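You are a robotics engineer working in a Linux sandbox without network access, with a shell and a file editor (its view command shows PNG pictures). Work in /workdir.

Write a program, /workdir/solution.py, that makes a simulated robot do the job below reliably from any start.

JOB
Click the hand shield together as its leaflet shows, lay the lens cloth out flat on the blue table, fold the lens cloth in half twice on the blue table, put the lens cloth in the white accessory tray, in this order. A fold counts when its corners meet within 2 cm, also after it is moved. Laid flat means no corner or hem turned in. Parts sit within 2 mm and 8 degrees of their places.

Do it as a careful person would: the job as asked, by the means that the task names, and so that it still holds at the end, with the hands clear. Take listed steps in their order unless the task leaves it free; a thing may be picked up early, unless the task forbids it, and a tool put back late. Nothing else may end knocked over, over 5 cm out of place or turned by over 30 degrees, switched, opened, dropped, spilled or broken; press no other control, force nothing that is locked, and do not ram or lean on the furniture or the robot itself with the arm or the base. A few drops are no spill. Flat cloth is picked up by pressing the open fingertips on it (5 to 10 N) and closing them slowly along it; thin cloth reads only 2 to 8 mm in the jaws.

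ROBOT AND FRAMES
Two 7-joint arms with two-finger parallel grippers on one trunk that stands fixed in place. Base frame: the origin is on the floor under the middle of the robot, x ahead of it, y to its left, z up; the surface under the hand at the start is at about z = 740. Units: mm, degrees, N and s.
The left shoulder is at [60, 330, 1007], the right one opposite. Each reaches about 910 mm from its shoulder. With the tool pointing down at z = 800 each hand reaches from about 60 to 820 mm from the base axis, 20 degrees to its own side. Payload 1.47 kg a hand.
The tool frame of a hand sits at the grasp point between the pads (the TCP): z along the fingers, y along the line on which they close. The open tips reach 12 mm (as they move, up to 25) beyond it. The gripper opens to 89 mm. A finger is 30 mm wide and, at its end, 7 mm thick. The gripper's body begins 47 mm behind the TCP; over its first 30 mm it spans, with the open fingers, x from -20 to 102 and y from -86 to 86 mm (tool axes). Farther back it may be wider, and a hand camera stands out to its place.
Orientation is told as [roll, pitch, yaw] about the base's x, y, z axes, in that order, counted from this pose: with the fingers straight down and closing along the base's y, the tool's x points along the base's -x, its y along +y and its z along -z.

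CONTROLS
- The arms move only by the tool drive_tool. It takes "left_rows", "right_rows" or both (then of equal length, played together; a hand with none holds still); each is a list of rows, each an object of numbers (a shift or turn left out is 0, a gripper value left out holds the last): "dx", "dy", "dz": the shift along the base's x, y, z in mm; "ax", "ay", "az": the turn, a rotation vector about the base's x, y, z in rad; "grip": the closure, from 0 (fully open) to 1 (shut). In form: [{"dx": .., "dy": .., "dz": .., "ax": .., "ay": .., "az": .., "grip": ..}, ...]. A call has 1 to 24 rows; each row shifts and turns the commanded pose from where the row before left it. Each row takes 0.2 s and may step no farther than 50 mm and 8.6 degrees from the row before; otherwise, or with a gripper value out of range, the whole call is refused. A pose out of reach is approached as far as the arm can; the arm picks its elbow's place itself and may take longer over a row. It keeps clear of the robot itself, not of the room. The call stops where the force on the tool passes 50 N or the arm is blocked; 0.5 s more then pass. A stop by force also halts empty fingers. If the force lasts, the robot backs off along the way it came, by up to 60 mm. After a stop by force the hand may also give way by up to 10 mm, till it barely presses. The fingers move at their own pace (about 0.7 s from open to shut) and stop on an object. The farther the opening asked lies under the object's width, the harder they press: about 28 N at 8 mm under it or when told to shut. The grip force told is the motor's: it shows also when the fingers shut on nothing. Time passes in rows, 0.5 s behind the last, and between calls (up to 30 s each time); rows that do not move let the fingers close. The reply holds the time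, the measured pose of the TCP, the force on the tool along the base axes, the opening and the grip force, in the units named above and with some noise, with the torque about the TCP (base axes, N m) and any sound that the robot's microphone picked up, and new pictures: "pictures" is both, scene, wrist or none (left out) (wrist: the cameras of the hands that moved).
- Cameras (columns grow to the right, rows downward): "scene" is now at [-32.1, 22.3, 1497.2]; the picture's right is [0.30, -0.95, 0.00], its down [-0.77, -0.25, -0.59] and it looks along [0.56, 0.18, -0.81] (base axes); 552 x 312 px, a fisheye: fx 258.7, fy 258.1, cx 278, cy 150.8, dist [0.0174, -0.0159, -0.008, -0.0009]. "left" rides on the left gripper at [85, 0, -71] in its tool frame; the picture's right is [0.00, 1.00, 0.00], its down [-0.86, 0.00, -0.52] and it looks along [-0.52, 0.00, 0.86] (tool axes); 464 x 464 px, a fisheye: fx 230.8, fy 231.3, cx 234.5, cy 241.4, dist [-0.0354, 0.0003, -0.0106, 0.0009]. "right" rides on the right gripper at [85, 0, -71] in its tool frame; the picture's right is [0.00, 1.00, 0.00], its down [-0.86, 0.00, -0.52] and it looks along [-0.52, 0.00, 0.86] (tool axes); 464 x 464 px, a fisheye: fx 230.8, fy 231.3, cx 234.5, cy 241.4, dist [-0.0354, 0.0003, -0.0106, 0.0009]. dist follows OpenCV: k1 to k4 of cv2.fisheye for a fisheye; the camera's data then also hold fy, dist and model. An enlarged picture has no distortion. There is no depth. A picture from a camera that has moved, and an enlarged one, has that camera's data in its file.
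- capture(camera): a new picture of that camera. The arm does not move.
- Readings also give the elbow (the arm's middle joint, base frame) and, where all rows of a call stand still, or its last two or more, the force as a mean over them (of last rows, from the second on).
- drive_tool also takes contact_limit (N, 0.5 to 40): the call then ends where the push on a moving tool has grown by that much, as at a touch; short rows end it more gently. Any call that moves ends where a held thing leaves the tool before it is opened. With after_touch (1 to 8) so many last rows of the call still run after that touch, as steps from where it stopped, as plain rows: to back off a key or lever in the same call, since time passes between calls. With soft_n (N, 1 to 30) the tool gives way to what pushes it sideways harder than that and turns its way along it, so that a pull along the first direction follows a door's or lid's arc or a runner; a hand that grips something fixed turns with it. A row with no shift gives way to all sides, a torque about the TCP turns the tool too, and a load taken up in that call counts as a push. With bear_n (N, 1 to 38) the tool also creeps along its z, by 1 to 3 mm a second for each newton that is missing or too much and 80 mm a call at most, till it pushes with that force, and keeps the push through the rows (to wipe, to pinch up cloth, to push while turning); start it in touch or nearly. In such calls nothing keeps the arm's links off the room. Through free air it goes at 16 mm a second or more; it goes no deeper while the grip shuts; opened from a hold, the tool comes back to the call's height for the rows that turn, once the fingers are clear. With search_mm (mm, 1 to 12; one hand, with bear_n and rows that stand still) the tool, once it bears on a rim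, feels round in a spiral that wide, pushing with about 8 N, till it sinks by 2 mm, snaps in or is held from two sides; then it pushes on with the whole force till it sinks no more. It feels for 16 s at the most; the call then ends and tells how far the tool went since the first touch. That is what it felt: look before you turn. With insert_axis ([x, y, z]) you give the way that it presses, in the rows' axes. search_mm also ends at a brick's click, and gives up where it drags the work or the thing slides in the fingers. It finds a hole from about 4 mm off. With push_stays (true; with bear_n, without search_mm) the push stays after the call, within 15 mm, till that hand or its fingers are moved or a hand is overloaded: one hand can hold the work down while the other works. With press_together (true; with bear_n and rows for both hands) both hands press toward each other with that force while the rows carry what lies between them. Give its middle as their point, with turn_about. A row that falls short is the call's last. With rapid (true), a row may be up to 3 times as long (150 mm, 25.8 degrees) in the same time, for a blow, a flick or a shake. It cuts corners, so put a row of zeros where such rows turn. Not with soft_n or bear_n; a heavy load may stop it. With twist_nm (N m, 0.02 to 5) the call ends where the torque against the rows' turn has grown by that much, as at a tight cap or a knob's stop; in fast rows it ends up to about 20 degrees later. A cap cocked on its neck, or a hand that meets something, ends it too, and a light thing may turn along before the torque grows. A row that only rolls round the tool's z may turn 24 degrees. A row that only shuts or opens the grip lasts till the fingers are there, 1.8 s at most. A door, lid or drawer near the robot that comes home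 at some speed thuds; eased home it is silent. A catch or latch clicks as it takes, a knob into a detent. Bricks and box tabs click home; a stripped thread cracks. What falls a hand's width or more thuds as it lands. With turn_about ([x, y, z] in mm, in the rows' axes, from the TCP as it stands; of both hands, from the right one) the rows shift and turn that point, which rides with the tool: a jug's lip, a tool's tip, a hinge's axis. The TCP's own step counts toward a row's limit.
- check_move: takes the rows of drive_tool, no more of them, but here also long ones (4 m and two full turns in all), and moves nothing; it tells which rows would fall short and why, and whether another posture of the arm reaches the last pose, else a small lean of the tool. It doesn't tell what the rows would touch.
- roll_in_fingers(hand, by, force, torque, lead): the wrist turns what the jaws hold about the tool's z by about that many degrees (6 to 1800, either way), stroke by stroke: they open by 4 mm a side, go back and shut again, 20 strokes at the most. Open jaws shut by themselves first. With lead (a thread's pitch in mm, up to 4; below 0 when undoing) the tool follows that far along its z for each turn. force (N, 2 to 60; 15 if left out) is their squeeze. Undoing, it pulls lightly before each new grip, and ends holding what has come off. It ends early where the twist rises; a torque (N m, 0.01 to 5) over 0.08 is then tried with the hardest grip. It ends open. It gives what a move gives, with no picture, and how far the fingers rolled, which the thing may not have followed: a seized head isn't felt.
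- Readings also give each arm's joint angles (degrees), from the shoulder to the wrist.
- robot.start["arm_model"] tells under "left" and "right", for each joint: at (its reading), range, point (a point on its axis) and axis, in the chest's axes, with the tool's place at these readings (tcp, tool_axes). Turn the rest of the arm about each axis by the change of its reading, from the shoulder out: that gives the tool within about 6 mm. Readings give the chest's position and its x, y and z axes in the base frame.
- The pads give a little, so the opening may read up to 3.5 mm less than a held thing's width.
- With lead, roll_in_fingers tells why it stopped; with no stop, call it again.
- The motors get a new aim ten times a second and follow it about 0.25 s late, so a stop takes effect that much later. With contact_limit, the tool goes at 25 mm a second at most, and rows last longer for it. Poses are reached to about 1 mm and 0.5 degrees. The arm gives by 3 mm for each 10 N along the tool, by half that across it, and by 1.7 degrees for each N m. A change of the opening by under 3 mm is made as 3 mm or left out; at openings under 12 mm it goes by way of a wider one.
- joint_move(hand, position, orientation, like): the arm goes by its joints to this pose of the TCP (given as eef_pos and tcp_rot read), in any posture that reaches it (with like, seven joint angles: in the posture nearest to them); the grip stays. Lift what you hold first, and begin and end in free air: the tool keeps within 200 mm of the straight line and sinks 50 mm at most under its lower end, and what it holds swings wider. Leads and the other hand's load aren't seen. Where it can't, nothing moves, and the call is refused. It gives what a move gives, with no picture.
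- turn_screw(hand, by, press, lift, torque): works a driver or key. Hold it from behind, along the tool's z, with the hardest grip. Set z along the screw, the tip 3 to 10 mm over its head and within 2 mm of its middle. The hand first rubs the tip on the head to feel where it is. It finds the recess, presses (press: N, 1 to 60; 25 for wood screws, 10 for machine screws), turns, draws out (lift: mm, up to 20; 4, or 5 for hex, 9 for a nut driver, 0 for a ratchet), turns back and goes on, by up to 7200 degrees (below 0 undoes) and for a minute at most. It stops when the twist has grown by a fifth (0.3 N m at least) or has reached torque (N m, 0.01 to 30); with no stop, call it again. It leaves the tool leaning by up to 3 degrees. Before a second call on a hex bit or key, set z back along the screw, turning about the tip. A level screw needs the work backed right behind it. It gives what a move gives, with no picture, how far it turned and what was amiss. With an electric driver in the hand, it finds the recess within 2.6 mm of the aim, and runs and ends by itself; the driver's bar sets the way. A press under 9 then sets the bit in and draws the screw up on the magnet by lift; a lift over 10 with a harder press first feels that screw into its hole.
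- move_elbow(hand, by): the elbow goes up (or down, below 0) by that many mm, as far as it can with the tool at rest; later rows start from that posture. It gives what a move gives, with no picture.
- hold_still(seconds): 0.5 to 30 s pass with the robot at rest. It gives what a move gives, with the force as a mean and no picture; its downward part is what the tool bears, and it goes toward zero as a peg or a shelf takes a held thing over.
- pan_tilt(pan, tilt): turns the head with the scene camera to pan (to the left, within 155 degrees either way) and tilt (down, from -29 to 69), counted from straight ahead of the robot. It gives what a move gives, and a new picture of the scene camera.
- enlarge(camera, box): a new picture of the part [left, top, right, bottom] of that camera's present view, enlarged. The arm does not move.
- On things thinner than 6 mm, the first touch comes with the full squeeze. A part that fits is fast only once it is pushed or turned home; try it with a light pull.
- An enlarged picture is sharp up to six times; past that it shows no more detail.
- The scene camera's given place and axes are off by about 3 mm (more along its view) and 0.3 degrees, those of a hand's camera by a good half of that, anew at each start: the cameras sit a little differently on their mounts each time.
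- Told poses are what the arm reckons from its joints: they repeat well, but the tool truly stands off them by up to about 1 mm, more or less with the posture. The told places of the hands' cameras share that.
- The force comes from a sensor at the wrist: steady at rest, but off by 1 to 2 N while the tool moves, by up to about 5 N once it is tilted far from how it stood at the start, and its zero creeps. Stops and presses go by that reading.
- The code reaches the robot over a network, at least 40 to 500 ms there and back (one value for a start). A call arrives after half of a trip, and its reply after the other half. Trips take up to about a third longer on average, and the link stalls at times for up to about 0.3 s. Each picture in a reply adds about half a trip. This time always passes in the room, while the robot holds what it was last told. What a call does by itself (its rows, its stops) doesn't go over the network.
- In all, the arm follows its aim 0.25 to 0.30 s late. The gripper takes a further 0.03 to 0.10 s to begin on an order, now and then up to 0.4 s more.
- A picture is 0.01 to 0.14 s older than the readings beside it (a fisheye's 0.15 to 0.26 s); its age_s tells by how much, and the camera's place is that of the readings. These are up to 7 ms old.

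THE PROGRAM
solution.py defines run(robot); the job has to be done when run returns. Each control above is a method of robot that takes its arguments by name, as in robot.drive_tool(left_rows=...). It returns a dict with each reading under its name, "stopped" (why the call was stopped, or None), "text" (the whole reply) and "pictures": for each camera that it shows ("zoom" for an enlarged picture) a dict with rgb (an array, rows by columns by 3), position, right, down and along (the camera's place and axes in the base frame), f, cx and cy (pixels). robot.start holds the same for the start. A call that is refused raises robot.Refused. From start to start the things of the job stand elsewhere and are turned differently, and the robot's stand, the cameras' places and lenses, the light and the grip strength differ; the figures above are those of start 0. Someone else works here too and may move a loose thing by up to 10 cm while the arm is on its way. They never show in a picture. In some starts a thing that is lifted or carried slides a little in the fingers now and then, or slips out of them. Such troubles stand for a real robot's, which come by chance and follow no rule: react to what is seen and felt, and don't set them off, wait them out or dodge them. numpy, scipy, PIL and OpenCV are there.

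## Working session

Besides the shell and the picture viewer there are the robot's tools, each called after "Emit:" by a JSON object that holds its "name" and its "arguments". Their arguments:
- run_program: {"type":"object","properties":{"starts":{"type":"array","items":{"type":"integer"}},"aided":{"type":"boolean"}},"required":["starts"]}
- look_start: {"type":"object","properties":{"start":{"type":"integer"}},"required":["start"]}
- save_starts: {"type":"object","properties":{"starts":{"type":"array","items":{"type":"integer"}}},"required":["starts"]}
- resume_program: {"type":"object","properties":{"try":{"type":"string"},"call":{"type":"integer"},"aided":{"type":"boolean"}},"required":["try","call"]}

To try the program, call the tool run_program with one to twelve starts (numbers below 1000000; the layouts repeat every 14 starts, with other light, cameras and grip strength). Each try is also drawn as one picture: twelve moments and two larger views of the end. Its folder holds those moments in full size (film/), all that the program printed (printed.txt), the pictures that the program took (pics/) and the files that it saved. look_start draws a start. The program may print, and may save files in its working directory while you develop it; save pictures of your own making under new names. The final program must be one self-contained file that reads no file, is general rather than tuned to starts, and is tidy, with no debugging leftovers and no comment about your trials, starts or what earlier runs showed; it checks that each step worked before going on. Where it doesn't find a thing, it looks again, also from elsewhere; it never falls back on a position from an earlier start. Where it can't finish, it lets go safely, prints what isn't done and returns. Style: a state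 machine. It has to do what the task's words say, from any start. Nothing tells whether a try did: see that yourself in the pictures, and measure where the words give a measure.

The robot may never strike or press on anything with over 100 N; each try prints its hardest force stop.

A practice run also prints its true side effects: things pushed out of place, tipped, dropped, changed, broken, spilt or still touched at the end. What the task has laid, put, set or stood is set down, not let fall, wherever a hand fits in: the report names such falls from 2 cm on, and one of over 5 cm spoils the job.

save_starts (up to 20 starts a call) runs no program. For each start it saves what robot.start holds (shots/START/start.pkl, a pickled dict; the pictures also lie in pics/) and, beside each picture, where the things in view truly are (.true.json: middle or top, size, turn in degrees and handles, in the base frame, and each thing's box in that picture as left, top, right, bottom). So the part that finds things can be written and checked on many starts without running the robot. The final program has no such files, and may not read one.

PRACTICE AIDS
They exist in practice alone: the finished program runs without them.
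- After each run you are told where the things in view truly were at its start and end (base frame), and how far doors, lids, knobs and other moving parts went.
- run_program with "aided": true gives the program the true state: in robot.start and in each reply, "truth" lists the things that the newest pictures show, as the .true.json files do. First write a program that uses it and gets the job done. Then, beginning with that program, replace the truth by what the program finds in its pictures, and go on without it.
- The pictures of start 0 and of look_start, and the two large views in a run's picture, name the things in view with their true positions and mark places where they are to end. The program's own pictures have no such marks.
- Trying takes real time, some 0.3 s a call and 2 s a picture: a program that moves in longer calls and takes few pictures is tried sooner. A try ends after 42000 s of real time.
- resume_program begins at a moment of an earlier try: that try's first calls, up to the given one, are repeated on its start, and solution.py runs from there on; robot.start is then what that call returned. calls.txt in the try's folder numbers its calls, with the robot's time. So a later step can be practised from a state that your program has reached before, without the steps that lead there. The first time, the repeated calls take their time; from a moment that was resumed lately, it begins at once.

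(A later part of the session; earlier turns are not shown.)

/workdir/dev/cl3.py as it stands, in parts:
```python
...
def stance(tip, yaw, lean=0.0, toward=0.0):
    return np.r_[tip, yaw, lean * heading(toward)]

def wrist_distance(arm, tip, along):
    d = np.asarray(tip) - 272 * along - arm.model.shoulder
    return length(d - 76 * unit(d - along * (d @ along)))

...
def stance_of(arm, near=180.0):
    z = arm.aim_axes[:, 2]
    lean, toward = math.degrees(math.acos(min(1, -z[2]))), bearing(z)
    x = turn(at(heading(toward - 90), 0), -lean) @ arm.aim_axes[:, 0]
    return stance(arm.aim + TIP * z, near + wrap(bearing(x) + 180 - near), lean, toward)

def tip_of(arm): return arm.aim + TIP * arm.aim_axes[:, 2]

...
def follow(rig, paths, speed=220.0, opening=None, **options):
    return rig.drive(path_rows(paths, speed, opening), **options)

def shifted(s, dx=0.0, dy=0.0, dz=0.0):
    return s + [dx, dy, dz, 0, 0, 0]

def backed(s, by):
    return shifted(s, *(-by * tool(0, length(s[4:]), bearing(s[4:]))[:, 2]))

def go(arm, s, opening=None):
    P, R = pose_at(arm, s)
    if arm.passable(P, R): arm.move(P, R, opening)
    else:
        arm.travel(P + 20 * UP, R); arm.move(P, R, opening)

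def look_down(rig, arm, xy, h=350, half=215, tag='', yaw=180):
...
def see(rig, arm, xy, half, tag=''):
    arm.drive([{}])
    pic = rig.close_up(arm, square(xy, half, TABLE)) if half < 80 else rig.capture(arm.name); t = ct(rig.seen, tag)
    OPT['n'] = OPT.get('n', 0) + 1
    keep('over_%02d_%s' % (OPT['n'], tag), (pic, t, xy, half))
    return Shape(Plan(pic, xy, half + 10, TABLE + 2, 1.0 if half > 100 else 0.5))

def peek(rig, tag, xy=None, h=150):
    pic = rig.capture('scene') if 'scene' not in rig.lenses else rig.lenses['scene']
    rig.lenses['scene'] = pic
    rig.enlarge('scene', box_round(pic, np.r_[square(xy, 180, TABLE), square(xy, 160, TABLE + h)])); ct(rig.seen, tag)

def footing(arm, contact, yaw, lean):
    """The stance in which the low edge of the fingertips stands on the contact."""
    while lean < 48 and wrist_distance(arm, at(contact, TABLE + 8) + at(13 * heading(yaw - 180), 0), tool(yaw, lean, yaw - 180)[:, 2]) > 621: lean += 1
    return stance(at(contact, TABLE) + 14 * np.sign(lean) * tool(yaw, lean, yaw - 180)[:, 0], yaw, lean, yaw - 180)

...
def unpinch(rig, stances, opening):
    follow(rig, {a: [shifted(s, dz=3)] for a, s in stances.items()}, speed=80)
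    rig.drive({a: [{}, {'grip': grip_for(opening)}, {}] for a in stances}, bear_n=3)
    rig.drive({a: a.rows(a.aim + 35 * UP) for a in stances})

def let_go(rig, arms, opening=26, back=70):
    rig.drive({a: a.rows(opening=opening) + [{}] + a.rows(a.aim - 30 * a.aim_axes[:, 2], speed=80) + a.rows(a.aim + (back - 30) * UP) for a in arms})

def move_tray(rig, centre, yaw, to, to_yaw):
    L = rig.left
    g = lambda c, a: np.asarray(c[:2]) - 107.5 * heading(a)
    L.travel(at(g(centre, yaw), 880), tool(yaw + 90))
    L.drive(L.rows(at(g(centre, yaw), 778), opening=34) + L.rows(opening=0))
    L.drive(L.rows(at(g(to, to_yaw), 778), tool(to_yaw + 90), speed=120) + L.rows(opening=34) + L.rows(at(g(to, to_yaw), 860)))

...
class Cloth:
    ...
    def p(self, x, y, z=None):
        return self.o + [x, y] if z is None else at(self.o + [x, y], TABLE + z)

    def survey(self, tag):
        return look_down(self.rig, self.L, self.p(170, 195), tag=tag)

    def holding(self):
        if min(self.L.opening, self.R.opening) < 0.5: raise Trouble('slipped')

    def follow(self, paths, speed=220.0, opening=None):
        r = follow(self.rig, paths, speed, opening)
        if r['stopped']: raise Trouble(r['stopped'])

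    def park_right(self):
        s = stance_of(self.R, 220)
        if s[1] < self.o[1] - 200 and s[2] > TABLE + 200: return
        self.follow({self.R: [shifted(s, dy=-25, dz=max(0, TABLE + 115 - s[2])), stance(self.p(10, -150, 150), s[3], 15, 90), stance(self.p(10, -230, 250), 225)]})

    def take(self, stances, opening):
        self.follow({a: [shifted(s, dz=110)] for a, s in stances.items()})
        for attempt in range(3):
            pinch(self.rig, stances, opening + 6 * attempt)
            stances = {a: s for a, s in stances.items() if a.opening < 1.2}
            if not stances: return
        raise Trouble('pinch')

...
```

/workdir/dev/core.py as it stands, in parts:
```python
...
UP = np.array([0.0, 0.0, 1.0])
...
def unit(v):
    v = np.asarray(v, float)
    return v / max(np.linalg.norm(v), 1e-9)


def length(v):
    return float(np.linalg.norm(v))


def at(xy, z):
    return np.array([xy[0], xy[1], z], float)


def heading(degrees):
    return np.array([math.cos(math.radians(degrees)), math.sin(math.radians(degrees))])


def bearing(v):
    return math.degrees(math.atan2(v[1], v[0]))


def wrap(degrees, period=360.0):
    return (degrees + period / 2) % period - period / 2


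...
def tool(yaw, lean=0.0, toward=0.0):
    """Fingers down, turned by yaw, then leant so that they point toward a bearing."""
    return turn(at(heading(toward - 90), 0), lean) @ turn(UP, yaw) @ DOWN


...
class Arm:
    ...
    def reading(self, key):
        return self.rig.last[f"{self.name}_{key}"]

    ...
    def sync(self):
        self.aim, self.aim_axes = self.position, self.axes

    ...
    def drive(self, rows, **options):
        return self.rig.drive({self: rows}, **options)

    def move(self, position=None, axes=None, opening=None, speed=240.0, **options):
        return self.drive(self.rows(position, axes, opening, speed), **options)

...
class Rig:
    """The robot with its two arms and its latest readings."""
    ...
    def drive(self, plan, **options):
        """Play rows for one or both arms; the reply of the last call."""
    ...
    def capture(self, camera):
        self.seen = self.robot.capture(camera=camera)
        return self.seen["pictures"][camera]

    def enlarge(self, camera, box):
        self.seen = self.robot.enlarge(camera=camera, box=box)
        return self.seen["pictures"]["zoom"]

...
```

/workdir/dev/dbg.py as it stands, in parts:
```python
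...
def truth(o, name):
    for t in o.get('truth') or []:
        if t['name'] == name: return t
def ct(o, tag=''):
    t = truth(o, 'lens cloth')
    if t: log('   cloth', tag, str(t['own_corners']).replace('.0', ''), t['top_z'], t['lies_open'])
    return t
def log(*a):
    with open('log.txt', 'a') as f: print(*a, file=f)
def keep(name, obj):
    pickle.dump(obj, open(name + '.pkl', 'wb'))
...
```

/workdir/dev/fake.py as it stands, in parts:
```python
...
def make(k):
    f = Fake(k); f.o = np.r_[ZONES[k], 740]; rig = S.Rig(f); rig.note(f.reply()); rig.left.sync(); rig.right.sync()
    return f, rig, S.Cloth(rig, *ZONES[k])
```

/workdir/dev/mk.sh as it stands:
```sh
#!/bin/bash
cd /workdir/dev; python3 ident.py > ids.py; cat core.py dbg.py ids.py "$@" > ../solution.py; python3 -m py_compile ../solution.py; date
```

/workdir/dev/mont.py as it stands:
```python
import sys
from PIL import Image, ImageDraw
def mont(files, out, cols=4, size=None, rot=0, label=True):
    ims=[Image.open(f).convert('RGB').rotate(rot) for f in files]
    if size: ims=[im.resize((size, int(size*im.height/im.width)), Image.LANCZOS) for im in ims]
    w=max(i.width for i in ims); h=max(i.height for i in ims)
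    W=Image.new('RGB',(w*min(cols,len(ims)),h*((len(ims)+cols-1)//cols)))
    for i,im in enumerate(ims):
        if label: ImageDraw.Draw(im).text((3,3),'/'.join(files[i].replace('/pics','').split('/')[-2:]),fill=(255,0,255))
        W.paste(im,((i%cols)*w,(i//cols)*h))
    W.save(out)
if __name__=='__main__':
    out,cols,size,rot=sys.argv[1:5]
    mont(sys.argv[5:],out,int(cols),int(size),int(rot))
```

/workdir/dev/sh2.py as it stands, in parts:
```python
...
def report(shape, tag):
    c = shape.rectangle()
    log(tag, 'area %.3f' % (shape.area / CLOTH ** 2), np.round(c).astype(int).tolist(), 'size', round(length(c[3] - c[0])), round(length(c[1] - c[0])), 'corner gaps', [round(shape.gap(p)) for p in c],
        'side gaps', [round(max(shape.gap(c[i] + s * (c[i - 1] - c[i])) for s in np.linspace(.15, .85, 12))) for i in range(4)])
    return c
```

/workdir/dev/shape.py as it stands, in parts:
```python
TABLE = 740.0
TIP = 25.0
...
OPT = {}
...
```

View /workdir/pics/m.png

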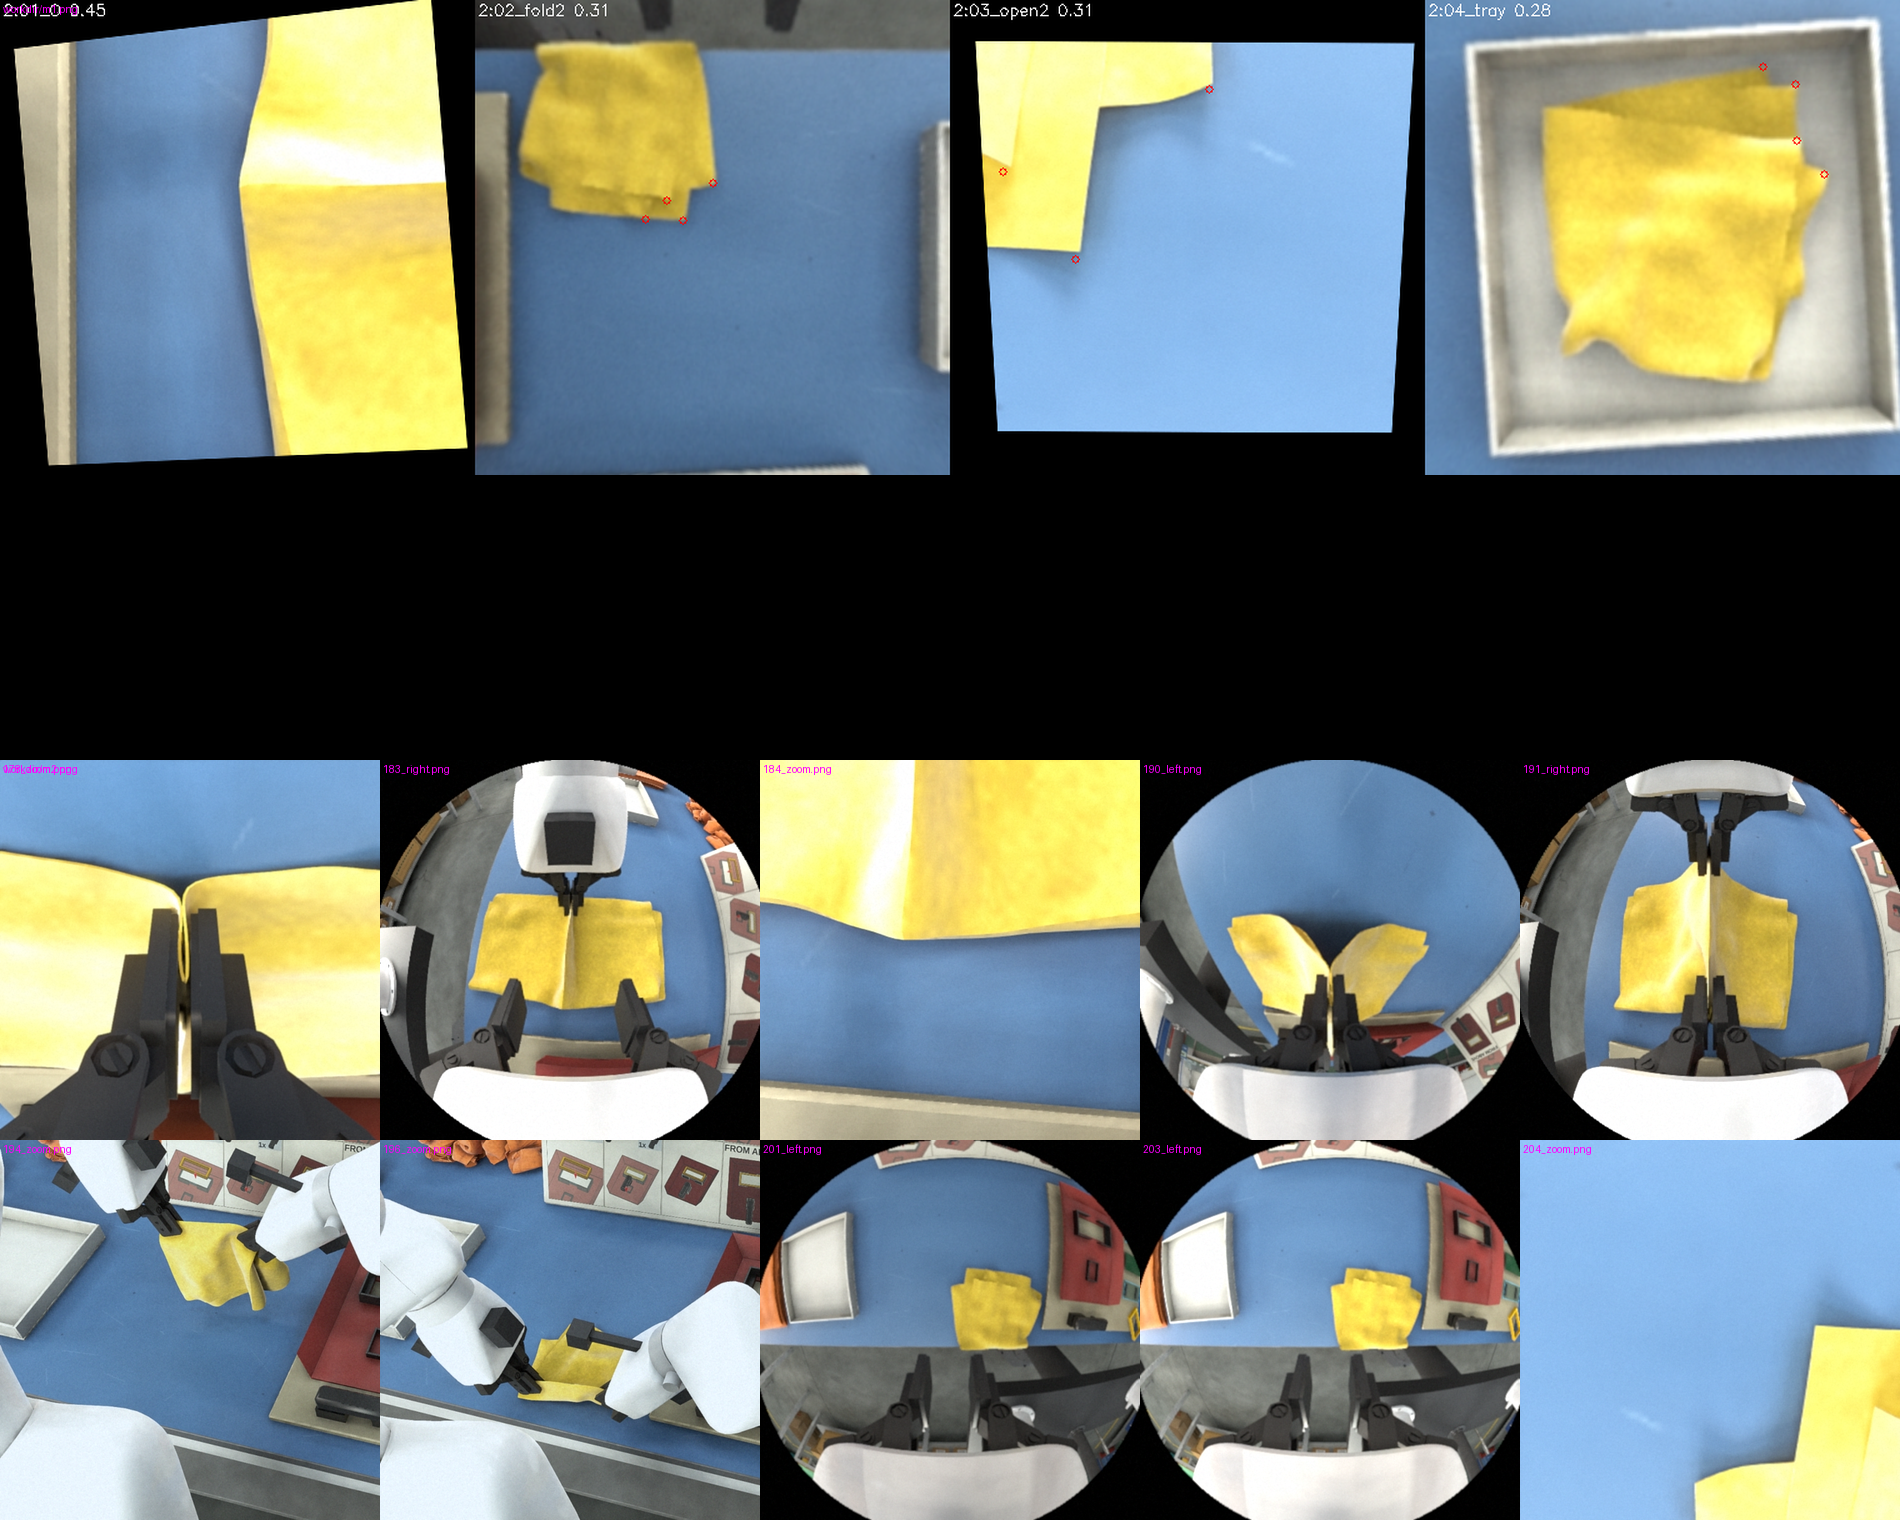

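```bash
cd /workdir; grep -vE "^t[0-9]" runs/012_start1/log.txt; cd runs/018_start2/pics; python3 ../../../dev/mont.py /workdir/pics/m.png 3 640 0 183_right.png 191_right.png 194_zoom.png 196_zoom.png ../../012_start1/pics/159_zoom.png ../../012_start1/pics/161_zoom.png
```

```text
   cloth flat [[685, 487, 741], [669, 194, 742], [383, 219, 741], [395, 506, 749]] 749.0 0.97
GRIP right [528. 234. 743. 267.   1.  15.] 42 -> 2.1 27.6
GRIP left [539. 477. 743. 267.  -1. -12.] 42 -> 2.1 27.7
   cloth hang1 [[661, 364, 776], [370, 351, 776], [370, 379, 782], [660, 371, 774]] 920.0 0.11
   cloth laid1 [[664, 362, 741], [365, 366, 741], [372, 361, 742], [664, 370, 742]] 769.0 0.48
   cloth fold1 [[664, 361, 741], [366, 366, 741], [373, 362, 742], [664, 369, 743]] 754.0 0.51
   cloth E [[664, 361, 741], [366, 366, 741], [373, 362, 742], [664, 369, 743]] 754.0 0.51
GRIP left [518. 350. 744. 270.  -0. -18.] 42 -> 3.2 28.2
   cloth E [[659, 362, 742], [383, 370, 741], [388, 364, 742], [659, 365, 744]] 756.0 0.48
GRIP left [518. 350. 744. 270.  -0. -18.] 42 -> 4.4 5.2
GRIP right [517. 247. 747. 270.   0.  33.] 42 -> 3.2 2.5
   cloth hang2 [[559, 360, 761], [559, 354, 761], [546, 355, 777], [566, 360, 769]] 913.0 0.08
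   cloth laid2 [[556, 350, 743], [553, 346, 741], [528, 355, 741], [553, 351, 744]] 769.0 0.23
   cloth fold2 [[555, 350, 744], [553, 346, 741], [528, 355, 741], [547, 353, 745]] 760.0 0.26
GRIP left [429. 245. 742. 220.   6.   5.] 36 -> 1.5 27.8
   cloth carried [[682, 511, 800], [638, 494, 776], [617, 487, 781], [682, 514, 812]] 962.0 0.12
   cloth carried [[651, 452, 745], [648, 452, 742], [624, 454, 741], [633, 464, 742]] 774.0 0.22
```

View /workdir/pics/m.png

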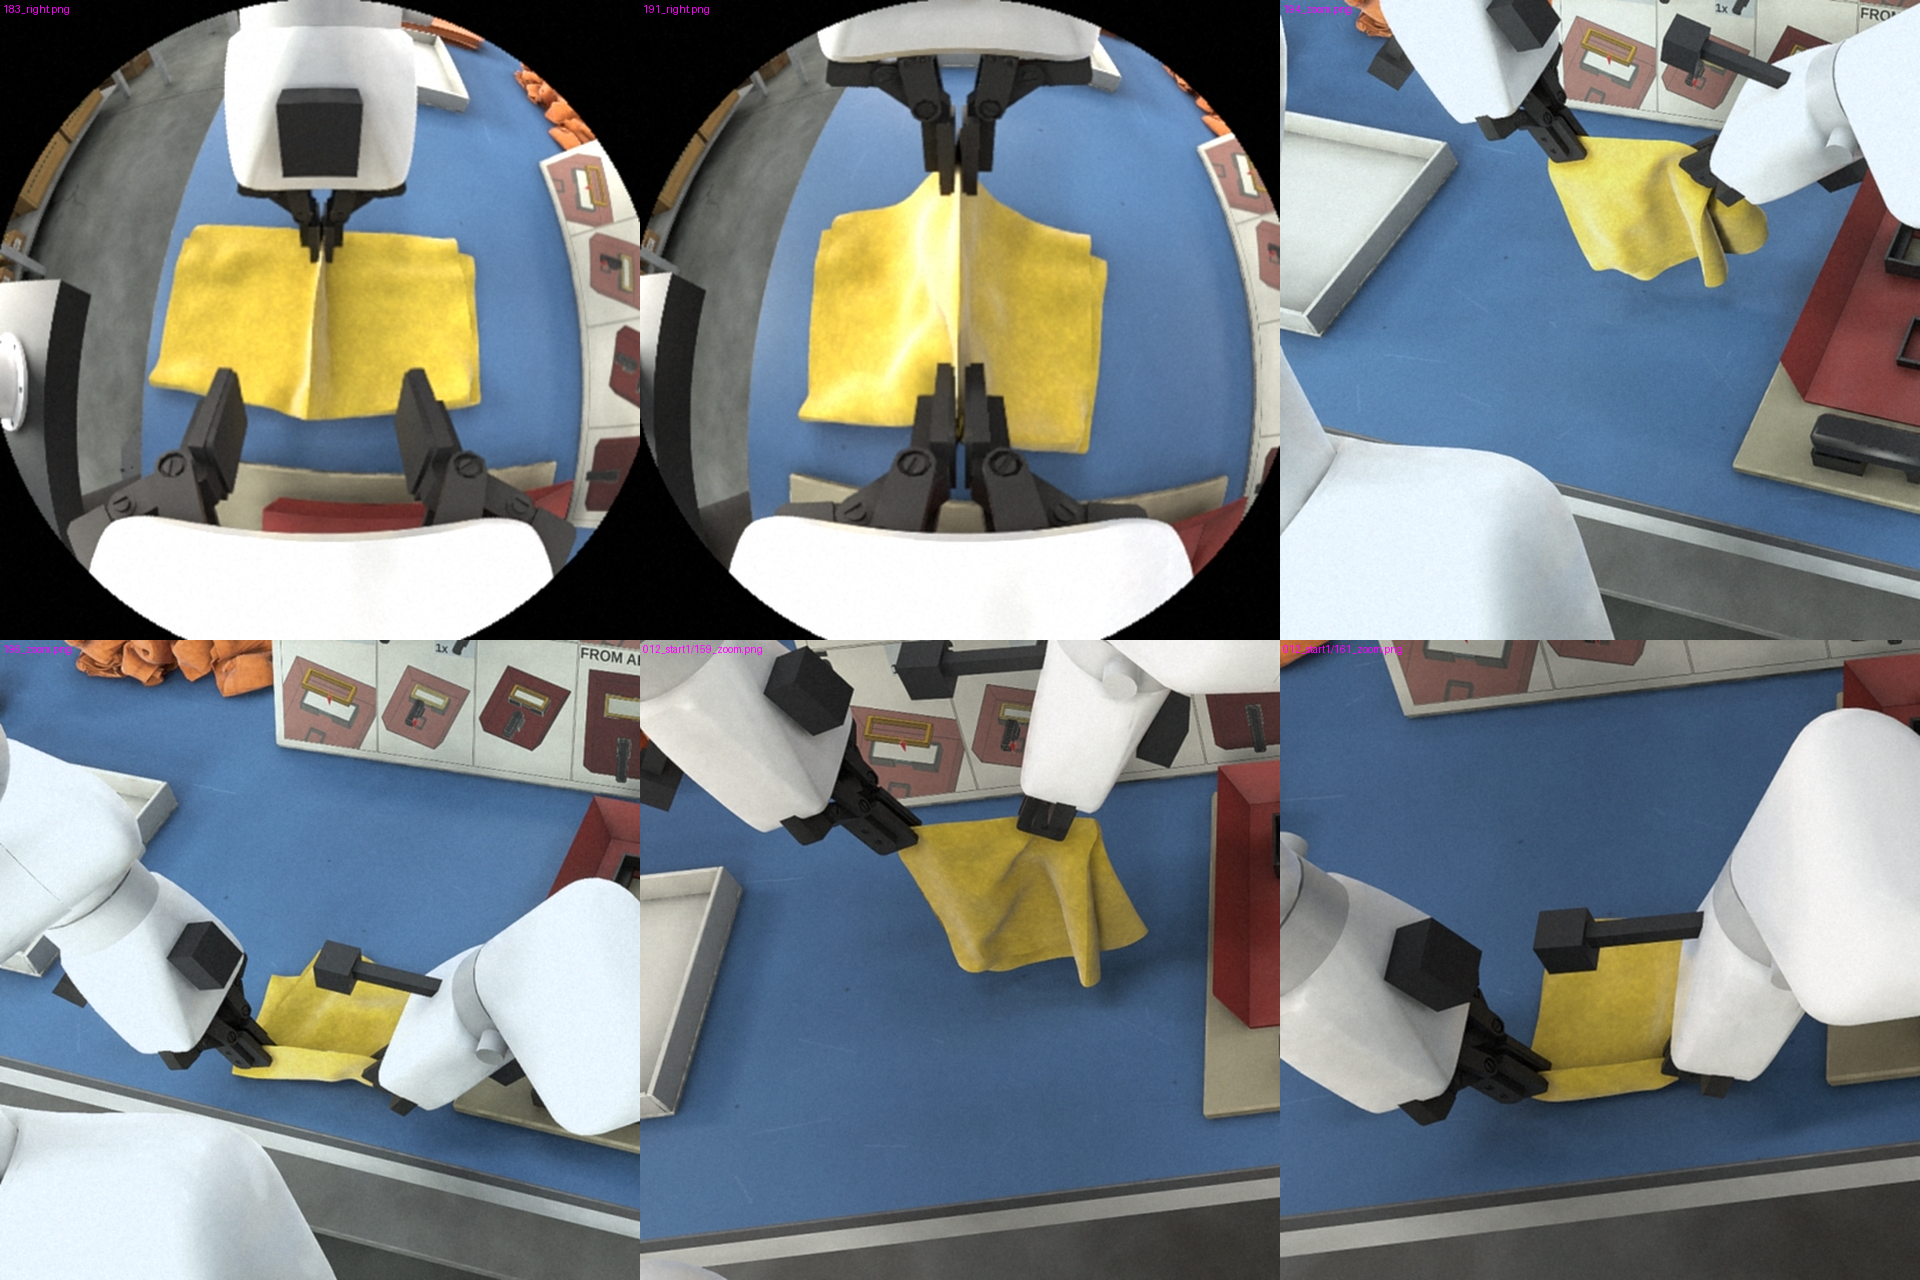

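```bash
cd /workdir; cat dev/fake.py dev/t1.py dev/t2.py dev/clear.py; cat dev/e9.py
```

```text
import sys, pickle; sys.path.insert(0,'/workdir'); sys.path.insert(0,'/workdir/dev')
import numpy as np, solution as S, clear
from core import *
S.log = lambda *a: None; S.peek = lambda *a, **k: None; S.Rig.note = S._note
class Fake:
    """Kinematic stand-in: reports reach, joint margins and clearance between the arms."""
    class Refused(Exception): pass
    def __init__(self, k, grip=4.2):
        self.start = pickle.load(open(f'/workdir/shots/{k}/start.pkl', 'rb')); self.s = dict(self.start); self.grip = grip
        self.m = {h: Kinematics(self.start['arm_model'][h], np.array(self.start['chest position']), self.start['chest axes']) for h in ('left', 'right')}
        self.J = {h: np.radians(self.start[h + '_joint angles']) for h in self.m}; self.pose = {h: self.m[h].forward(self.J[h])[:2] for h in self.m}; self.t = 0; self.quiet = False
    def reply(self):
        for h in self.m:
            self.s[h + '_eef_pos'] = list(self.pose[h][0]); self.s[h + '_tcp_rot'] = angles_of(self.pose[h][1]); self.s[h + '_joint angles'] = list(np.degrees(self.J[h]))
        return dict(self.s, stopped=None, text='')
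    def joint_move(self, hand, position, orientation, like=None):
        R = Rotation.from_euler('xyz', orientation, degrees=True).as_matrix() @ DOWN
        self.pose[hand] = np.array(position), R; self.J[hand] = self.m[hand].posture(*self.pose[hand]); self.t += 3
        print('  joint_move', hand, np.round(position)); return self.reply()
    def drive_tool(self, left_rows=None, right_rows=None, **o):
        rows = {h: r for h, r in (('left', left_rows), ('right', right_rows)) if r}; worst = {h: 999 for h in rows}; g = (999,); low = {h: 999 for h in rows}
        for i in range(len(next(iter(rows.values())))):
            self.t += .2
            for h, r in rows.items():
                r = r[i]; d = np.array([r.get(k, 0) for k in ('dx', 'dy', 'dz', 'ax', 'ay', 'az')], float)
                assert length(d[:3]) <= 50 and length(d[3:]) <= .1501, d
                P, R = self.pose[h]; self.pose[h] = P + d[:3], Rotation.from_rotvec(d[3:]).as_matrix() @ R
                if 'grip' in r: self.s[h + '_grip_width'] = max(self.grip, 88.8 * (1 - r['grip']))
                seed = self.J[h].copy(); seed[2] *= .7; j = self.m[h].solve(*self.pose[h], seed)
                if j is None: worst[h] = -999
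                else: self.J[h] = j; worst[h] = min(worst[h], self.m[h].margin(j))
            g = min(g, clear.gap(self.m['left'], self.J['left'], self.m['right'], self.J['right']) + (str(np.round(self.pose['right'][0] - self.o).astype(int)),))
        if 'bear_n' in o:
            for h in rows:
                P, R = self.pose[h]; self.pose[h] = P - UP * (P[2] + 25 * R[2, 2] - 13 * abs(R[2, 0]) - 740), R
        self.t += .7
        if not self.quiet and 'bear_n' not in o: print('  t%.0f' % self.t, ' '.join('%s %s lean %d margin %d J%s' % (h[0], np.round(self.pose[h][0] + 25 * self.pose[h][1][:, 2] - self.o).astype(int), np.degrees(np.arccos(min(1, -self.pose[h][1][2, 2]))), worst[h], np.degrees(self.J[h])[[2, 4, 5, 6]].astype(int)) for h in rows), 'gap', g)
        return self.reply()
ZONES = {0: (320, 322.5), 1: (370, 172.5), 7: (370, 122.5)}
def make(k):
    f = Fake(k); f.o = np.r_[ZONES[k], 740]; rig = S.Rig(f); rig.note(f.reply()); rig.left.sync(); rig.right.sync()
    return f, rig, S.Cloth(rig, *ZONES[k])
from fake import *
class Sh:
    def __init__(s, C, tip): s.C, s.tip = C, tip; s.plan = type('P', (), dict(x=np.zeros(1), y=np.zeros(1))); s.outline = np.array([tip, tip + 50.])
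    def extreme(s, way, near=None, r=0): return s.tip if near is None else near
    def inward(s, tip): return unit(s.C.p(170, 170) - tip)
    def foothold(s, tip, *a, **k): return tip + 28 * s.inward(tip)
    def angle(s, *a): return 90
for k in map(int, sys.argv[1:]):
    f, rig, C = make(k); print('layout', k)
    S.OPT.update(along=1, slide=0, dlean=-12, carry=1, open1=44, open2=44, inset=5, lean2=18, n=0)
    S.see = lambda rig, arm, xy, half, tag='': Sh(C, C.p(25, 70))
    C.park_right(); C.survey('')
    print('kite'); C.kite(Sh(C, C.p(100, 100)), 180); print('spread'); C.spread(False); S.let_go(rig, [C.L], 45); C.survey('')
    print('D'); C.second_corner(Sh(C, C.p(110, 170))); C.spread(False); S.let_go(rig, [C.L, C.R], 45); C.park_right(); C.survey('')
    print('lay'); C.lay_back(Sh(C, C.p(0, 0)), C.p(50, 40), C.p(60, 330)); C.survey('')
    print('drag'); C.drag(C.p(190, 55), [100, 0]); C.drag(C.p(190, 180), [100, 0], 88)
    print('carry'); C.carry([C.p(40, 35), C.p(40, 180), C.p(185, 180), C.p(185, 35)], C.p(200, 410), 15)
from fake import *
f, rig, C = make(0); f.hold_still=lambda **k:None
S.OPT.update(carry=0, open1=42, open2=42, inset=5, lean2=18, bias=0, n=0); S.keep=lambda *a:None; S.ct=lambda *a:None
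C.park_right(); S.go(C.L, S.stance(C.p(100,200,250),180))
S.fold_one(C,[C.p(21,19),C.p(0,312),C.p(291,333),C.p(313,38)])
import sys, pickle, re, glob
sys.path.insert(0,'/workdir/dev')
from core import *
def spheres(model, joints):
    p, r, pts, ax = model.forward(np.array(joints))
    out = []
    def cap(a, b, rad, name):
        for s in np.linspace(0, 1, max(2, int(length(b - a) / 25) + 1)): out.append((*(a + s * (b - a)), rad, name))
    cap(pts[1], pts[2], 58, 0); cap(pts[2], pts[3], 60, 1)
    cap(pts[3] - 40 * ax[3], pts[3] + 40 * ax[3], 55, 1)
    u = ax[4] * np.sign((pts[4] - pts[3]) @ ax[4]); k = pts[4] - 342.5 * u
    cap(pts[3], k + 60 * u, 55, 2); cap(k + 60 * u, pts[4], 48, 2)
    cap(pts[4] - 30 * ax[5], pts[4] + 30 * ax[5], 48, 3)
    z = r[:, 2]
    cap(pts[6] - 110 * z, pts[6] + 60 * z, 45, 4)
    for x in (0, 40, 82):
        for y in ((-66, -33, 0, 33, 66) if x == 0 else (-15, 15)):
            out.append((*(p + r @ [x, y, -67]), 20, 5)); out.append((*(p + r @ [x, y, -90]), 20, 5))
    cap(p - 40 * z, p + 10 * z, 16, 6)
    return np.array(out)
def gap(ml, jl, mr, jr):
    a, b = spheres(ml, jl), spheres(mr, jr)
    d = np.linalg.norm(a[:, None, :3] - b[None, :, :3], axis=2) - a[:, None, 3] - b[None, :, 3]
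    i, j = np.unravel_index(np.argmin(d), d.shape)
    return round(d[i, j]), int(a[i, 4]), int(b[j, 4])
class Rb: pass
def rig_for(k, cls=Rig):
    r = Rb(); r.start = pickle.load(open(f'/workdir/shots/{k}/start.pkl', 'rb')); return cls(r)
if __name__ == '__main__':
    for d in sys.argv[1:]:
        k = int(d.split('start')[1]); rig = rig_for(k % 14); J = {'l': rig.left.joints, 'r': rig.right.joints}; lo = []
        for line in open(f'/workdir/runs/{d}/log.txt'):
            m = re.findall(r' ([lr]) \[.*?J\[([-0-9,]*)\]', line)
            for h, j in m: J[h] = np.radians([int(v) for v in j.split(',')])
            if m:
                g = gap(rig.left.model, J['l'], rig.right.model, J['r'])
                flag = 'BLOCK' if 'blocked' in line else 'FORCE' if 'passed its limit' in line else 'SHORT' if 'reach' in line or 'robot itself' in line else ''
                if g[0] < 25 or flag: lo.append((line.split()[0], g, flag))
        print(d, lo[:8])
def flatten(C):
    rig, L, R = C.rig, C.L, C.R
    C.park_right(); shape = C.survey('heap'); kites = 0; dragged = False
    for attempt in range(9):
        if rig.last['t'] > OPT['until']: return None
        try:
            hem = C.near_hem(shape)
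            if hem and hem[2]:
                C.lay_back(shape, *hem[:2]); C.slide_on(C.survey('hung'))
                shape = C.survey('flat'); dragged = False
                if C.flat(shape): return shape
                continue
            if hem and not dragged and 190 < length(hem[1] - hem[0]) < 285:
                way = unit(hem[1] - hem[0]); dragged = True
                C.drag(hem[1] + 30 * shape.inward(hem[1]), way * min(C.o[1] + 385 - hem[1][1], 2 * (292 - length(hem[1] - hem[0])) + 25))
                shape = C.survey('dragged'); continue
            dragged = False; kites += 1
            C.kite(shape, (180, -90)[kites % 2]); C.spread(False)
            let_go(rig, [L], 45); C.second_corner(C.survey('spread1')); C.spread(True)
        except Trouble as e:
            log('TROUBLE', e)
        let_go(rig, [L, R], 45); C.park_right(); shape = C.survey('spread2')

def run(robot):
    rig = Rig(robot); k = which(robot); L, R = rig.left, rig.right
    OPT.update(along=k % 2, slide=k // 2 % 2, dlean=(12, -12)[k // 4 % 2], carry=k % 3, open1=44, open2=44, inset=(5, 8)[k // 3 % 2], lean2=18, until=330)
    log(OPT)
    rig.capture('scene'); T = rig.seen
    B = truth(T, 'short kitting board')['centre']; x0, y0 = B[0] - 200, B[1] + 192.5
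    t = truth(T, 'white accessory tray') or truth(robot.start, 'white accessory tray'); home = np.array((t.get('top') or t['centre'])[:2]); slant = wrap(t['yaw'], 90)
    C = Cloth(rig, x0, y0); C.park_right()
    move_tray(rig, home, slant, [home[0], y0 + 512], 0)
    shape = flatten(C)
    if not shape: return
    C.fold_one(shape.corners()); C.park_right()
    C.fold_two(C.measure(C.survey('fold1'), 'fold1?')[0]); C.park_right()
    c = C.measure(C.survey('fold2'), 'fold2?')[0]
    t = truth(rig.seen, 'white accessory tray')
    move_tray(rig, np.array((t.get('top') or t['centre'])[:2]), wrap(t['yaw'], 90), home, slant)
    C.carry(c, home, slant)
    look_down(rig, L, home, 260, 130, 'tray')
```

```bash
cd /workdir
cat > /tmp/r.py <<'E'
import sys; sys.path.insert(0,'/workdir/dev')
from fake import *
f, rig, C = make(0)
def need(u,v,z,yaw):
    for lean in range(0,70):
        if S.wrist_distance(C.R, C.p(u,v,z), tool(yaw,lean,yaw-180)[:,2])<=621: return lean
    return 99
for yaw in (264,270,276,282):
    print('yaw',yaw)
    for v in (30,40,50,60):
        print('  v',v,[(u,need(u,v,10,yaw),need(u,v,150,yaw)) for u in (140,160,180,200,220)])
E
python3 /tmp/r.py
```

```text
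yaw 264
  v 30 [(140, 25, 27), (160, 28, 30), (180, 33, 33), (200, 38, 37), (220, 44, 42)]
  v 40 [(140, 27, 29), (160, 31, 32), (180, 36, 36), (200, 41, 40), (220, 49, 45)]
  v 50 [(140, 30, 31), (160, 34, 35), (180, 39, 38), (200, 46, 43), (220, 56, 48)]
  v 60 [(140, 33, 34), (160, 38, 37), (180, 43, 41), (200, 51, 46), (220, 99, 52)]
yaw 270
  v 30 [(140, 27, 29), (160, 31, 32), (180, 36, 36), (200, 42, 41), (220, 51, 46)]
  v 40 [(140, 29, 31), (160, 34, 35), (180, 39, 39), (200, 47, 44), (220, 59, 50)]
  v 50 [(140, 33, 33), (160, 37, 37), (180, 44, 42), (200, 53, 47), (220, 99, 53)]
  v 60 [(140, 36, 36), (160, 41, 40), (180, 49, 45), (200, 62, 50), (220, 99, 58)]
yaw 276
  v 30 [(140, 29, 31), (160, 34, 35), (180, 41, 40), (200, 50, 46), (220, 99, 53)]
  v 40 [(140, 32, 34), (160, 38, 38), (180, 45, 43), (200, 57, 49), (220, 99, 58)]
  v 50 [(140, 36, 36), (160, 42, 41), (180, 51, 46), (200, 99, 53), (220, 99, 64)]
  v 60 [(140, 40, 39), (160, 47, 44), (180, 60, 50), (200, 99, 58), (220, 99, 99)]
yaw 282
  v 30 [(140, 33, 35), (160, 40, 40), (180, 50, 46), (200, 99, 54), (220, 99, 68)]
  v 40 [(140, 37, 38), (160, 45, 43), (180, 60, 50), (200, 99, 59), (220, 99, 99)]
  v 50 [(140, 42, 41), (160, 51, 47), (180, 99, 54), (200, 99, 67), (220, 99, 99)]
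  v 60 [(140, 47, 44), (160, 64, 51), (180, 99, 60), (200, 99, 99), (220, 99, 99)]
```

```bash
cd /workdir; cat > dev/e15.py <<'E'

def reach_of(opening): return np.interp(opening, [0, 28, 51, 63, 75, 88], [24.7, 25.2, 22.9, 20.6, 17.6, 12.6])

def pinch(rig, stances, opening, force=7, lift=12):
    gap = TIP - reach_of(opening)
    follow(rig, {a: [shifted(backed(s, -gap), dz=28), shifted(backed(s, -gap), dz=4)] for a, s in stances.items()}, opening=opening)
    try: rig.drive({a: [{}, {}, {}] for a in stances}, bear_n=force, insert_axis=[0, 0, -1])
    except rig.robot.Refused as e:
        log('REFUSED', e)
        for a in stances: a.move(a.aim - 10 * UP, speed=15, contact_limit=2)
        rig.drive({a: [{'dz': -1.2}] for a in stances})
    rig.drive({a: [{'grip': 1.0}, {}] for a in stances})
    rig.drive({a: [{'dz': lift / 2}] * 2 for a in stances})
    for a, s in stances.items():
        a.sync(); log('GRIP', a.name, np.round(s), opening, '->', a.opening, a.reading('grasp_force'), np.round(tip_of(a) - s[:3], 1))

def fold_one(self, c):
    rig, L, R = self.rig, self.L, self.R
    a, b = (c[0] + c[3]) / 2, (c[1] + c[2]) / 2
    w = unit(b - a); yaw = bearing(w) + 180
    st = {R: footing(R, a + 12 * w, yaw, 15), L: footing(L, b - 8 * w, yaw, -12)}
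    self.follow({h: [shifted(s, dz=110)] for h, s in st.items()}); pinch(rig, st, 42, 8)
    sr, sl = stance_of(R, 270), stance_of(L, 270)
    d = length(sl[:2] - sr[:2]) + 2
    def both(u, v, way, z, lean, right, up=0):
        return stance(self.p(u, v, z + up), way + 180, right, 90), stance(at(self.p(u, v) + d * heading(way), TABLE + z), way + 180, lean, 90)
    way = bearing(w); first = sr[:2] - self.o
    self.both([(shifted(sr, dz=150), shifted(sl, dz=150))] + [both(*(first + s * ([12, 195] - first)), way + s * (12 - way), 165, 10 * s, 25 + 17 * s) for s in (.2, .4, .6, .8, 1)], 150)
    self.holding(); peek(rig, 'hang1', self.p(150, 200))
    self.both([both(12, 195, 12, 132, 10, 42), both(22, 135, 10, 108, 10, 36), both(33, 55, 6, 33, 10, 22), both(36, 20, 5, 15, 10, 16, 6)], 100)
    let_go(rig, (L, R))

def fold_two(self, c):
    rig, L, R = self.rig, self.L, self.R
    a, b = (c[0] + c[3]) / 2, (c[1] + c[2]) / 2
    w = unit(b - a); yaw = bearing(w) + 180; side = np.array([w[1], -w[0]])
    ends = []
    for p, sign in ((a, -1), (b, 1)):
        self.follow({L: [shifted(footing(L, p + (15 if sign < 0 else -5) * w, yaw, -18), dz=110)]}, opening=OPT['open2'])
        o = see(rig, L, p, 45, 'E').outline - p; o = o[(np.abs(o @ side) < 20) & (sign * o @ w > -25)]
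        log('hem', np.round(np.percentile(o @ w, [5, 50, 95]), 1)); ends.append(p + w * np.median(o @ w))
    a, b = ends
    a = a + w * max(12, self.o[1] + 30 - a[1])
    lean = length(footing(R, a + 28 * side, yaw, 33)[4:]) + 1
    log('O', a - self.o, lean)
    st = {R: footing(R, a, yaw, lean), L: footing(L, b - OPT['inset'] * w, yaw, -18)}
    self.follow({h: [shifted(s, dz=110)] for h, s in st.items()}); pinch(rig, st, OPT['open2'], 8)
    keep('lift', (rig.enlarge('left', [150, 190, 320, 360]), rig.capture('right'))); ct(rig.seen, 'E lifted')
    sr, sl = stance_of(R, 270), stance_of(L, 270)
    def both(along, z):
        return [np.r_[at(s[:2] + along * side, s[2] - sl[2] + TABLE + z), s[3:]] for s in (sr, sl)]
    self.both([both(-30, 130), both(-80, 155), both(-135, 150)], 130)
    self.holding(); peek(rig, 'hang2', a + 70 * w - 100 * side); rig.capture('left'); rig.capture('right')
    self.both([both(-135, 128), both(-90, 103), both(-5, 28), both(28, 14)], 100); peek(rig, 'laid2', a + 70 * w)
    let_go(rig, (L, R))

def carry(self, c, goal, slant):
    rig, L = self.rig, self.L
    w = unit(c[1] - c[3]); contact, lean, opening, hang, half = c[3] + 34 * w, -12, 40, 188, 102 - 20
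    way = heading(slant + 135)
    self.take({L: footing(L, contact, bearing(w) + 180, lean)}, opening)
    floor = TABLE + 4; yaw = bearing(way) + 180; s = stance_of(L, 300); start = goal + (hang + 12 - half) * way
    self.follow({L: [stance(at(contact + 60 * w, TABLE + hang + 50), s[3], -25, s[3] - 180), stance(at(start, TABLE + hang + 55), yaw, -25, yaw - 180)]}, speed=130)
    peek(rig, 'carried', goal, 220)
    self.follow({L: [stance(at(start, floor + hang), yaw, -25, yaw - 180), stance(at(goal - half * way, floor + 16), yaw, lean, yaw - 180)]}, speed=100)
    unpinch(rig, {L: shifted(footing(L, goal - (half + 14 * np.sign(lean)) * way, yaw, lean), dz=5)}, opening + 6)
    L.move(L.aim + 60 * UP)

def run(robot):
    rig = Rig(robot)
    L, R = rig.left, rig.right
    OPT.update(open2=54, inset=8)
    C = Cloth(rig, 320, 322.5); home, slant = np.array([500.0, 763.0]), 4.0
    fold_one(C, report(C.survey('flat'), 'flat')); C.park_right()
    c = report(C.survey('fold1'), 'fold1')
    fold_two(C, c); C.park_right()
    c = report(C.survey('fold2'), 'fold2'); see(rig, L, c[1], 40, 'open2')
    t = truth(rig.seen, 'white accessory tray') or truth(rig.robot.capture(camera='scene'), 'white accessory tray')
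    move_tray(rig, np.array((t.get('top') or t['centre'])[:2]), wrap(t['yaw'], 90), home, slant)
    carry(C, c, home, slant)
    look_down(rig, L, home, 260, 130, 'tray')
E
dev/mk.sh shape.py sh2.py cl3.py e15.py; cat > dev/t2.py <<'E'
from fake import *
class Sh:
    def __init__(s, p): s.outline = np.array([p, p + .1])
for k in map(int, sys.argv[1:]):
    f, rig, C = make(k); f.hold_still=lambda **k:None; rig.enlarge=rig.capture=lambda *a:None; rig.seen={}
    S.OPT.update(open2=54, inset=8, n=0); S.keep=lambda *a:None; S.ct=lambda *a:None; S.see=lambda rig,arm,p,*a: Sh(p)
    C.park_right(); S.go(C.L, S.stance(C.p(100,200,250),180))
    S.fold_one(C,[C.p(21,19),C.p(0,312),C.p(291,333),C.p(313,38)]); C.park_right(); print('fold2')
    S.go(C.L, S.stance(C.p(100,200,250),180))
    S.fold_two(C,[C.p(7,5),C.p(-6,150),C.p(285,175),C.p(298,30)]); C.park_right(); print('carry')
    S.go(C.L, S.stance(C.p(100,200,250),180))
    S.carry(C,[C.p(57,10),C.p(44,155),C.p(190,168),C.p(203,22)], C.p(180,440), 4)
E
cd dev; python3 t2.py 0 | cut -c1-200
```

```text
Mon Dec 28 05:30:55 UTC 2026
  t5 l [100 200 250] lean 0 margin 23 J[ -8  -1  70 -26] gap (311, 5, 5, '[ 141 -367  265]')
  t8 l [147 301 113] lean 11 margin 58 J[-4 12 61 46] r [165  51 120] lean 43 margin 37 J[  5  41  35 -70] gap (216, 4, 5, '[167  33 138]')
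  t10 l [147 301   6] lean 11 margin 67 J[-1 14 46 43] r [165  51  13] lean 43 margin 33 J[  7  46  30 -79] gap (214, 3, 5, '[167  34  31]')
  t12 l [147 301   3] lean 11 margin 67 J[ 0 14 46 44] r [165  51   9] lean 43 margin 32 J[  4  50  31 -80] gap (215, 3, 5, '[167  34  27]')
  t13 l [147 301  15] lean 11 margin 67 J[ 0 13 47 44] r [165  51  21] lean 43 margin 33 J[  3  51  32 -80] gap (215, 3, 5, '[167  34  33]')
  t18 l [258 247 165] lean 9 margin 68 J[  5 -12  57  -2] r [ 12 195 165] lean 59 margin 29 J[ 4 52 10 11] gap (58, 0, 3, '[ 10 174 178]')
  t22 l [287  42  15] lean 9 margin 70 J[  2 -16  41  17] r [36 20 21] lean 15 margin 27 J[-9 21 42 47] gap (54, 2, 4, '[36 13 45]')
  t24 l [287  37  85] lean 9 margin 71 J[  2 -14  50  14] r [36 12 90] lean 15 margin 48 J[-6 15 47 50] gap (37, 2, 4, '[ 36   5 114]')
  t27 r [  10 -230  250] lean 0 margin 57 J[-1  0 71 12] gap (38, 2, 4, '[ 36 -20 139]')
fold2
  t29 l [100 200 250] lean 0 margin 56 J[ -8  -1  70 -26] gap (133, 3, 5, '[  10 -230  275]')
  t32 l [152  19 114] lean 17 margin 45 J[ 5 23 50 68] gap (142, 3, 5, '[  10 -230  275]')
  t33 l [141 144 114] lean 17 margin 46 J[-4 20 57 55] gap (180, 3, 5, '[  10 -230  275]')
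  t36 l [141 141 114] lean 17 margin 52 J[ 0 20 56 55] r [151  39 120] lean 46 margin 48 J[ 17  39  28 -75] gap (86, 6, 6, '[152  21 137]')
  t37 l [141 140   6] lean 17 margin 49 J[ 0 25 40 48] r [150  41  12] lean 46 margin 43 J[ 17  47  23 -87] gap (83, 6, 6, '[152  23  29]')
  t40 l [141 140   4] lean 17 margin 49 J[ 0 26 40 48] r [150  41  10] lean 46 margin 42 J[ 10  55  26 -90] gap (83, 6, 6, '[152  23  27]')
  t41 l [141 140  16] lean 17 margin 49 J[ 0 25 42 49] r [150  41  22] lean 46 margin 42 J[  8  57  27 -90] gap (83, 6, 6, '[152  23  33]')
  t44 l [  7 128 150] lean 17 margin 32 J[-3 15 65 51] r [ 16  29 155] lean 46 margin 45 J[  3  64  21 -85] gap (83, 6, 6, '[ 18  11 173]')
  t47 l [169 143  14] lean 17 margin 30 J[ 2 24 43 51] r [178  44  19] lean 46 margin 32 J[ -1  63  35 -88] gap (83, 6, 6, '[ 18  11 151]')
  t49 l [169 152  83] lean 17 margin 54 J[ 0 21 53 54] r [180  22  80] lean 46 margin 32 J[ -2  62  36 -88] gap (83, 6, 6, '[180  26  37]')
  t52 r [  10 -230  250] lean 0 margin 51 J[-8  0 71 11] gap (142, 6, 6, '[182 -21 132]')
carry
  t55 l [100 200 250] lean 0 margin 57 J[ -1   0  70 -27] gap (196, 1, 4, '[  10 -230  275]')
  t60 l [187  35 113] lean 11 margin 42 J[  6  15  36 121] gap (114, 3, 5, '[  10 -230  275]')
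  t61 l [188  35   6] lean 11 margin 40 J[  5  22  18 113] gap (112, 3, 5, '[  10 -230  275]')
  t64 l [188  35   3] lean 11 margin 40 J[  3  24  18 112] gap (121, 3, 5, '[  10 -230  275]')
  t65 l [188  35  15] lean 11 margin 40 J[  2  23  20 113] gap (117, 3, 5, '[  10 -230  275]')
  t70 l [ 98 441 242] lean 24 margin 35 J[-8 27 80 70] gap (117, 3, 5, '[  10 -230  275]')
  t71 l [ 91 517 243] lean 24 margin 39 J[-5 26 90 70] gap (221, 0, 5, '[  10 -230  275]')
  t76 l [242 386  20] lean 11 margin 42 J[ 0 16 48 87] gap (213, 0, 5, '[  10 -230  275]')
  t76 l [242 386  11] lean 11 margin 66 J[ 0 16 47 87] gap (213, 0, 5, '[  10 -230  275]')
  t79 l [242 386  38] lean 11 margin 66 J[ 0 15 50 87] gap (213, 0, 5, '[  10 -230  275]')
  t80 l [242 386  98] lean 11 margin 64 J[ 0 14 57 89] gap (212, 0, 5, '[  10 -230  275]')
```

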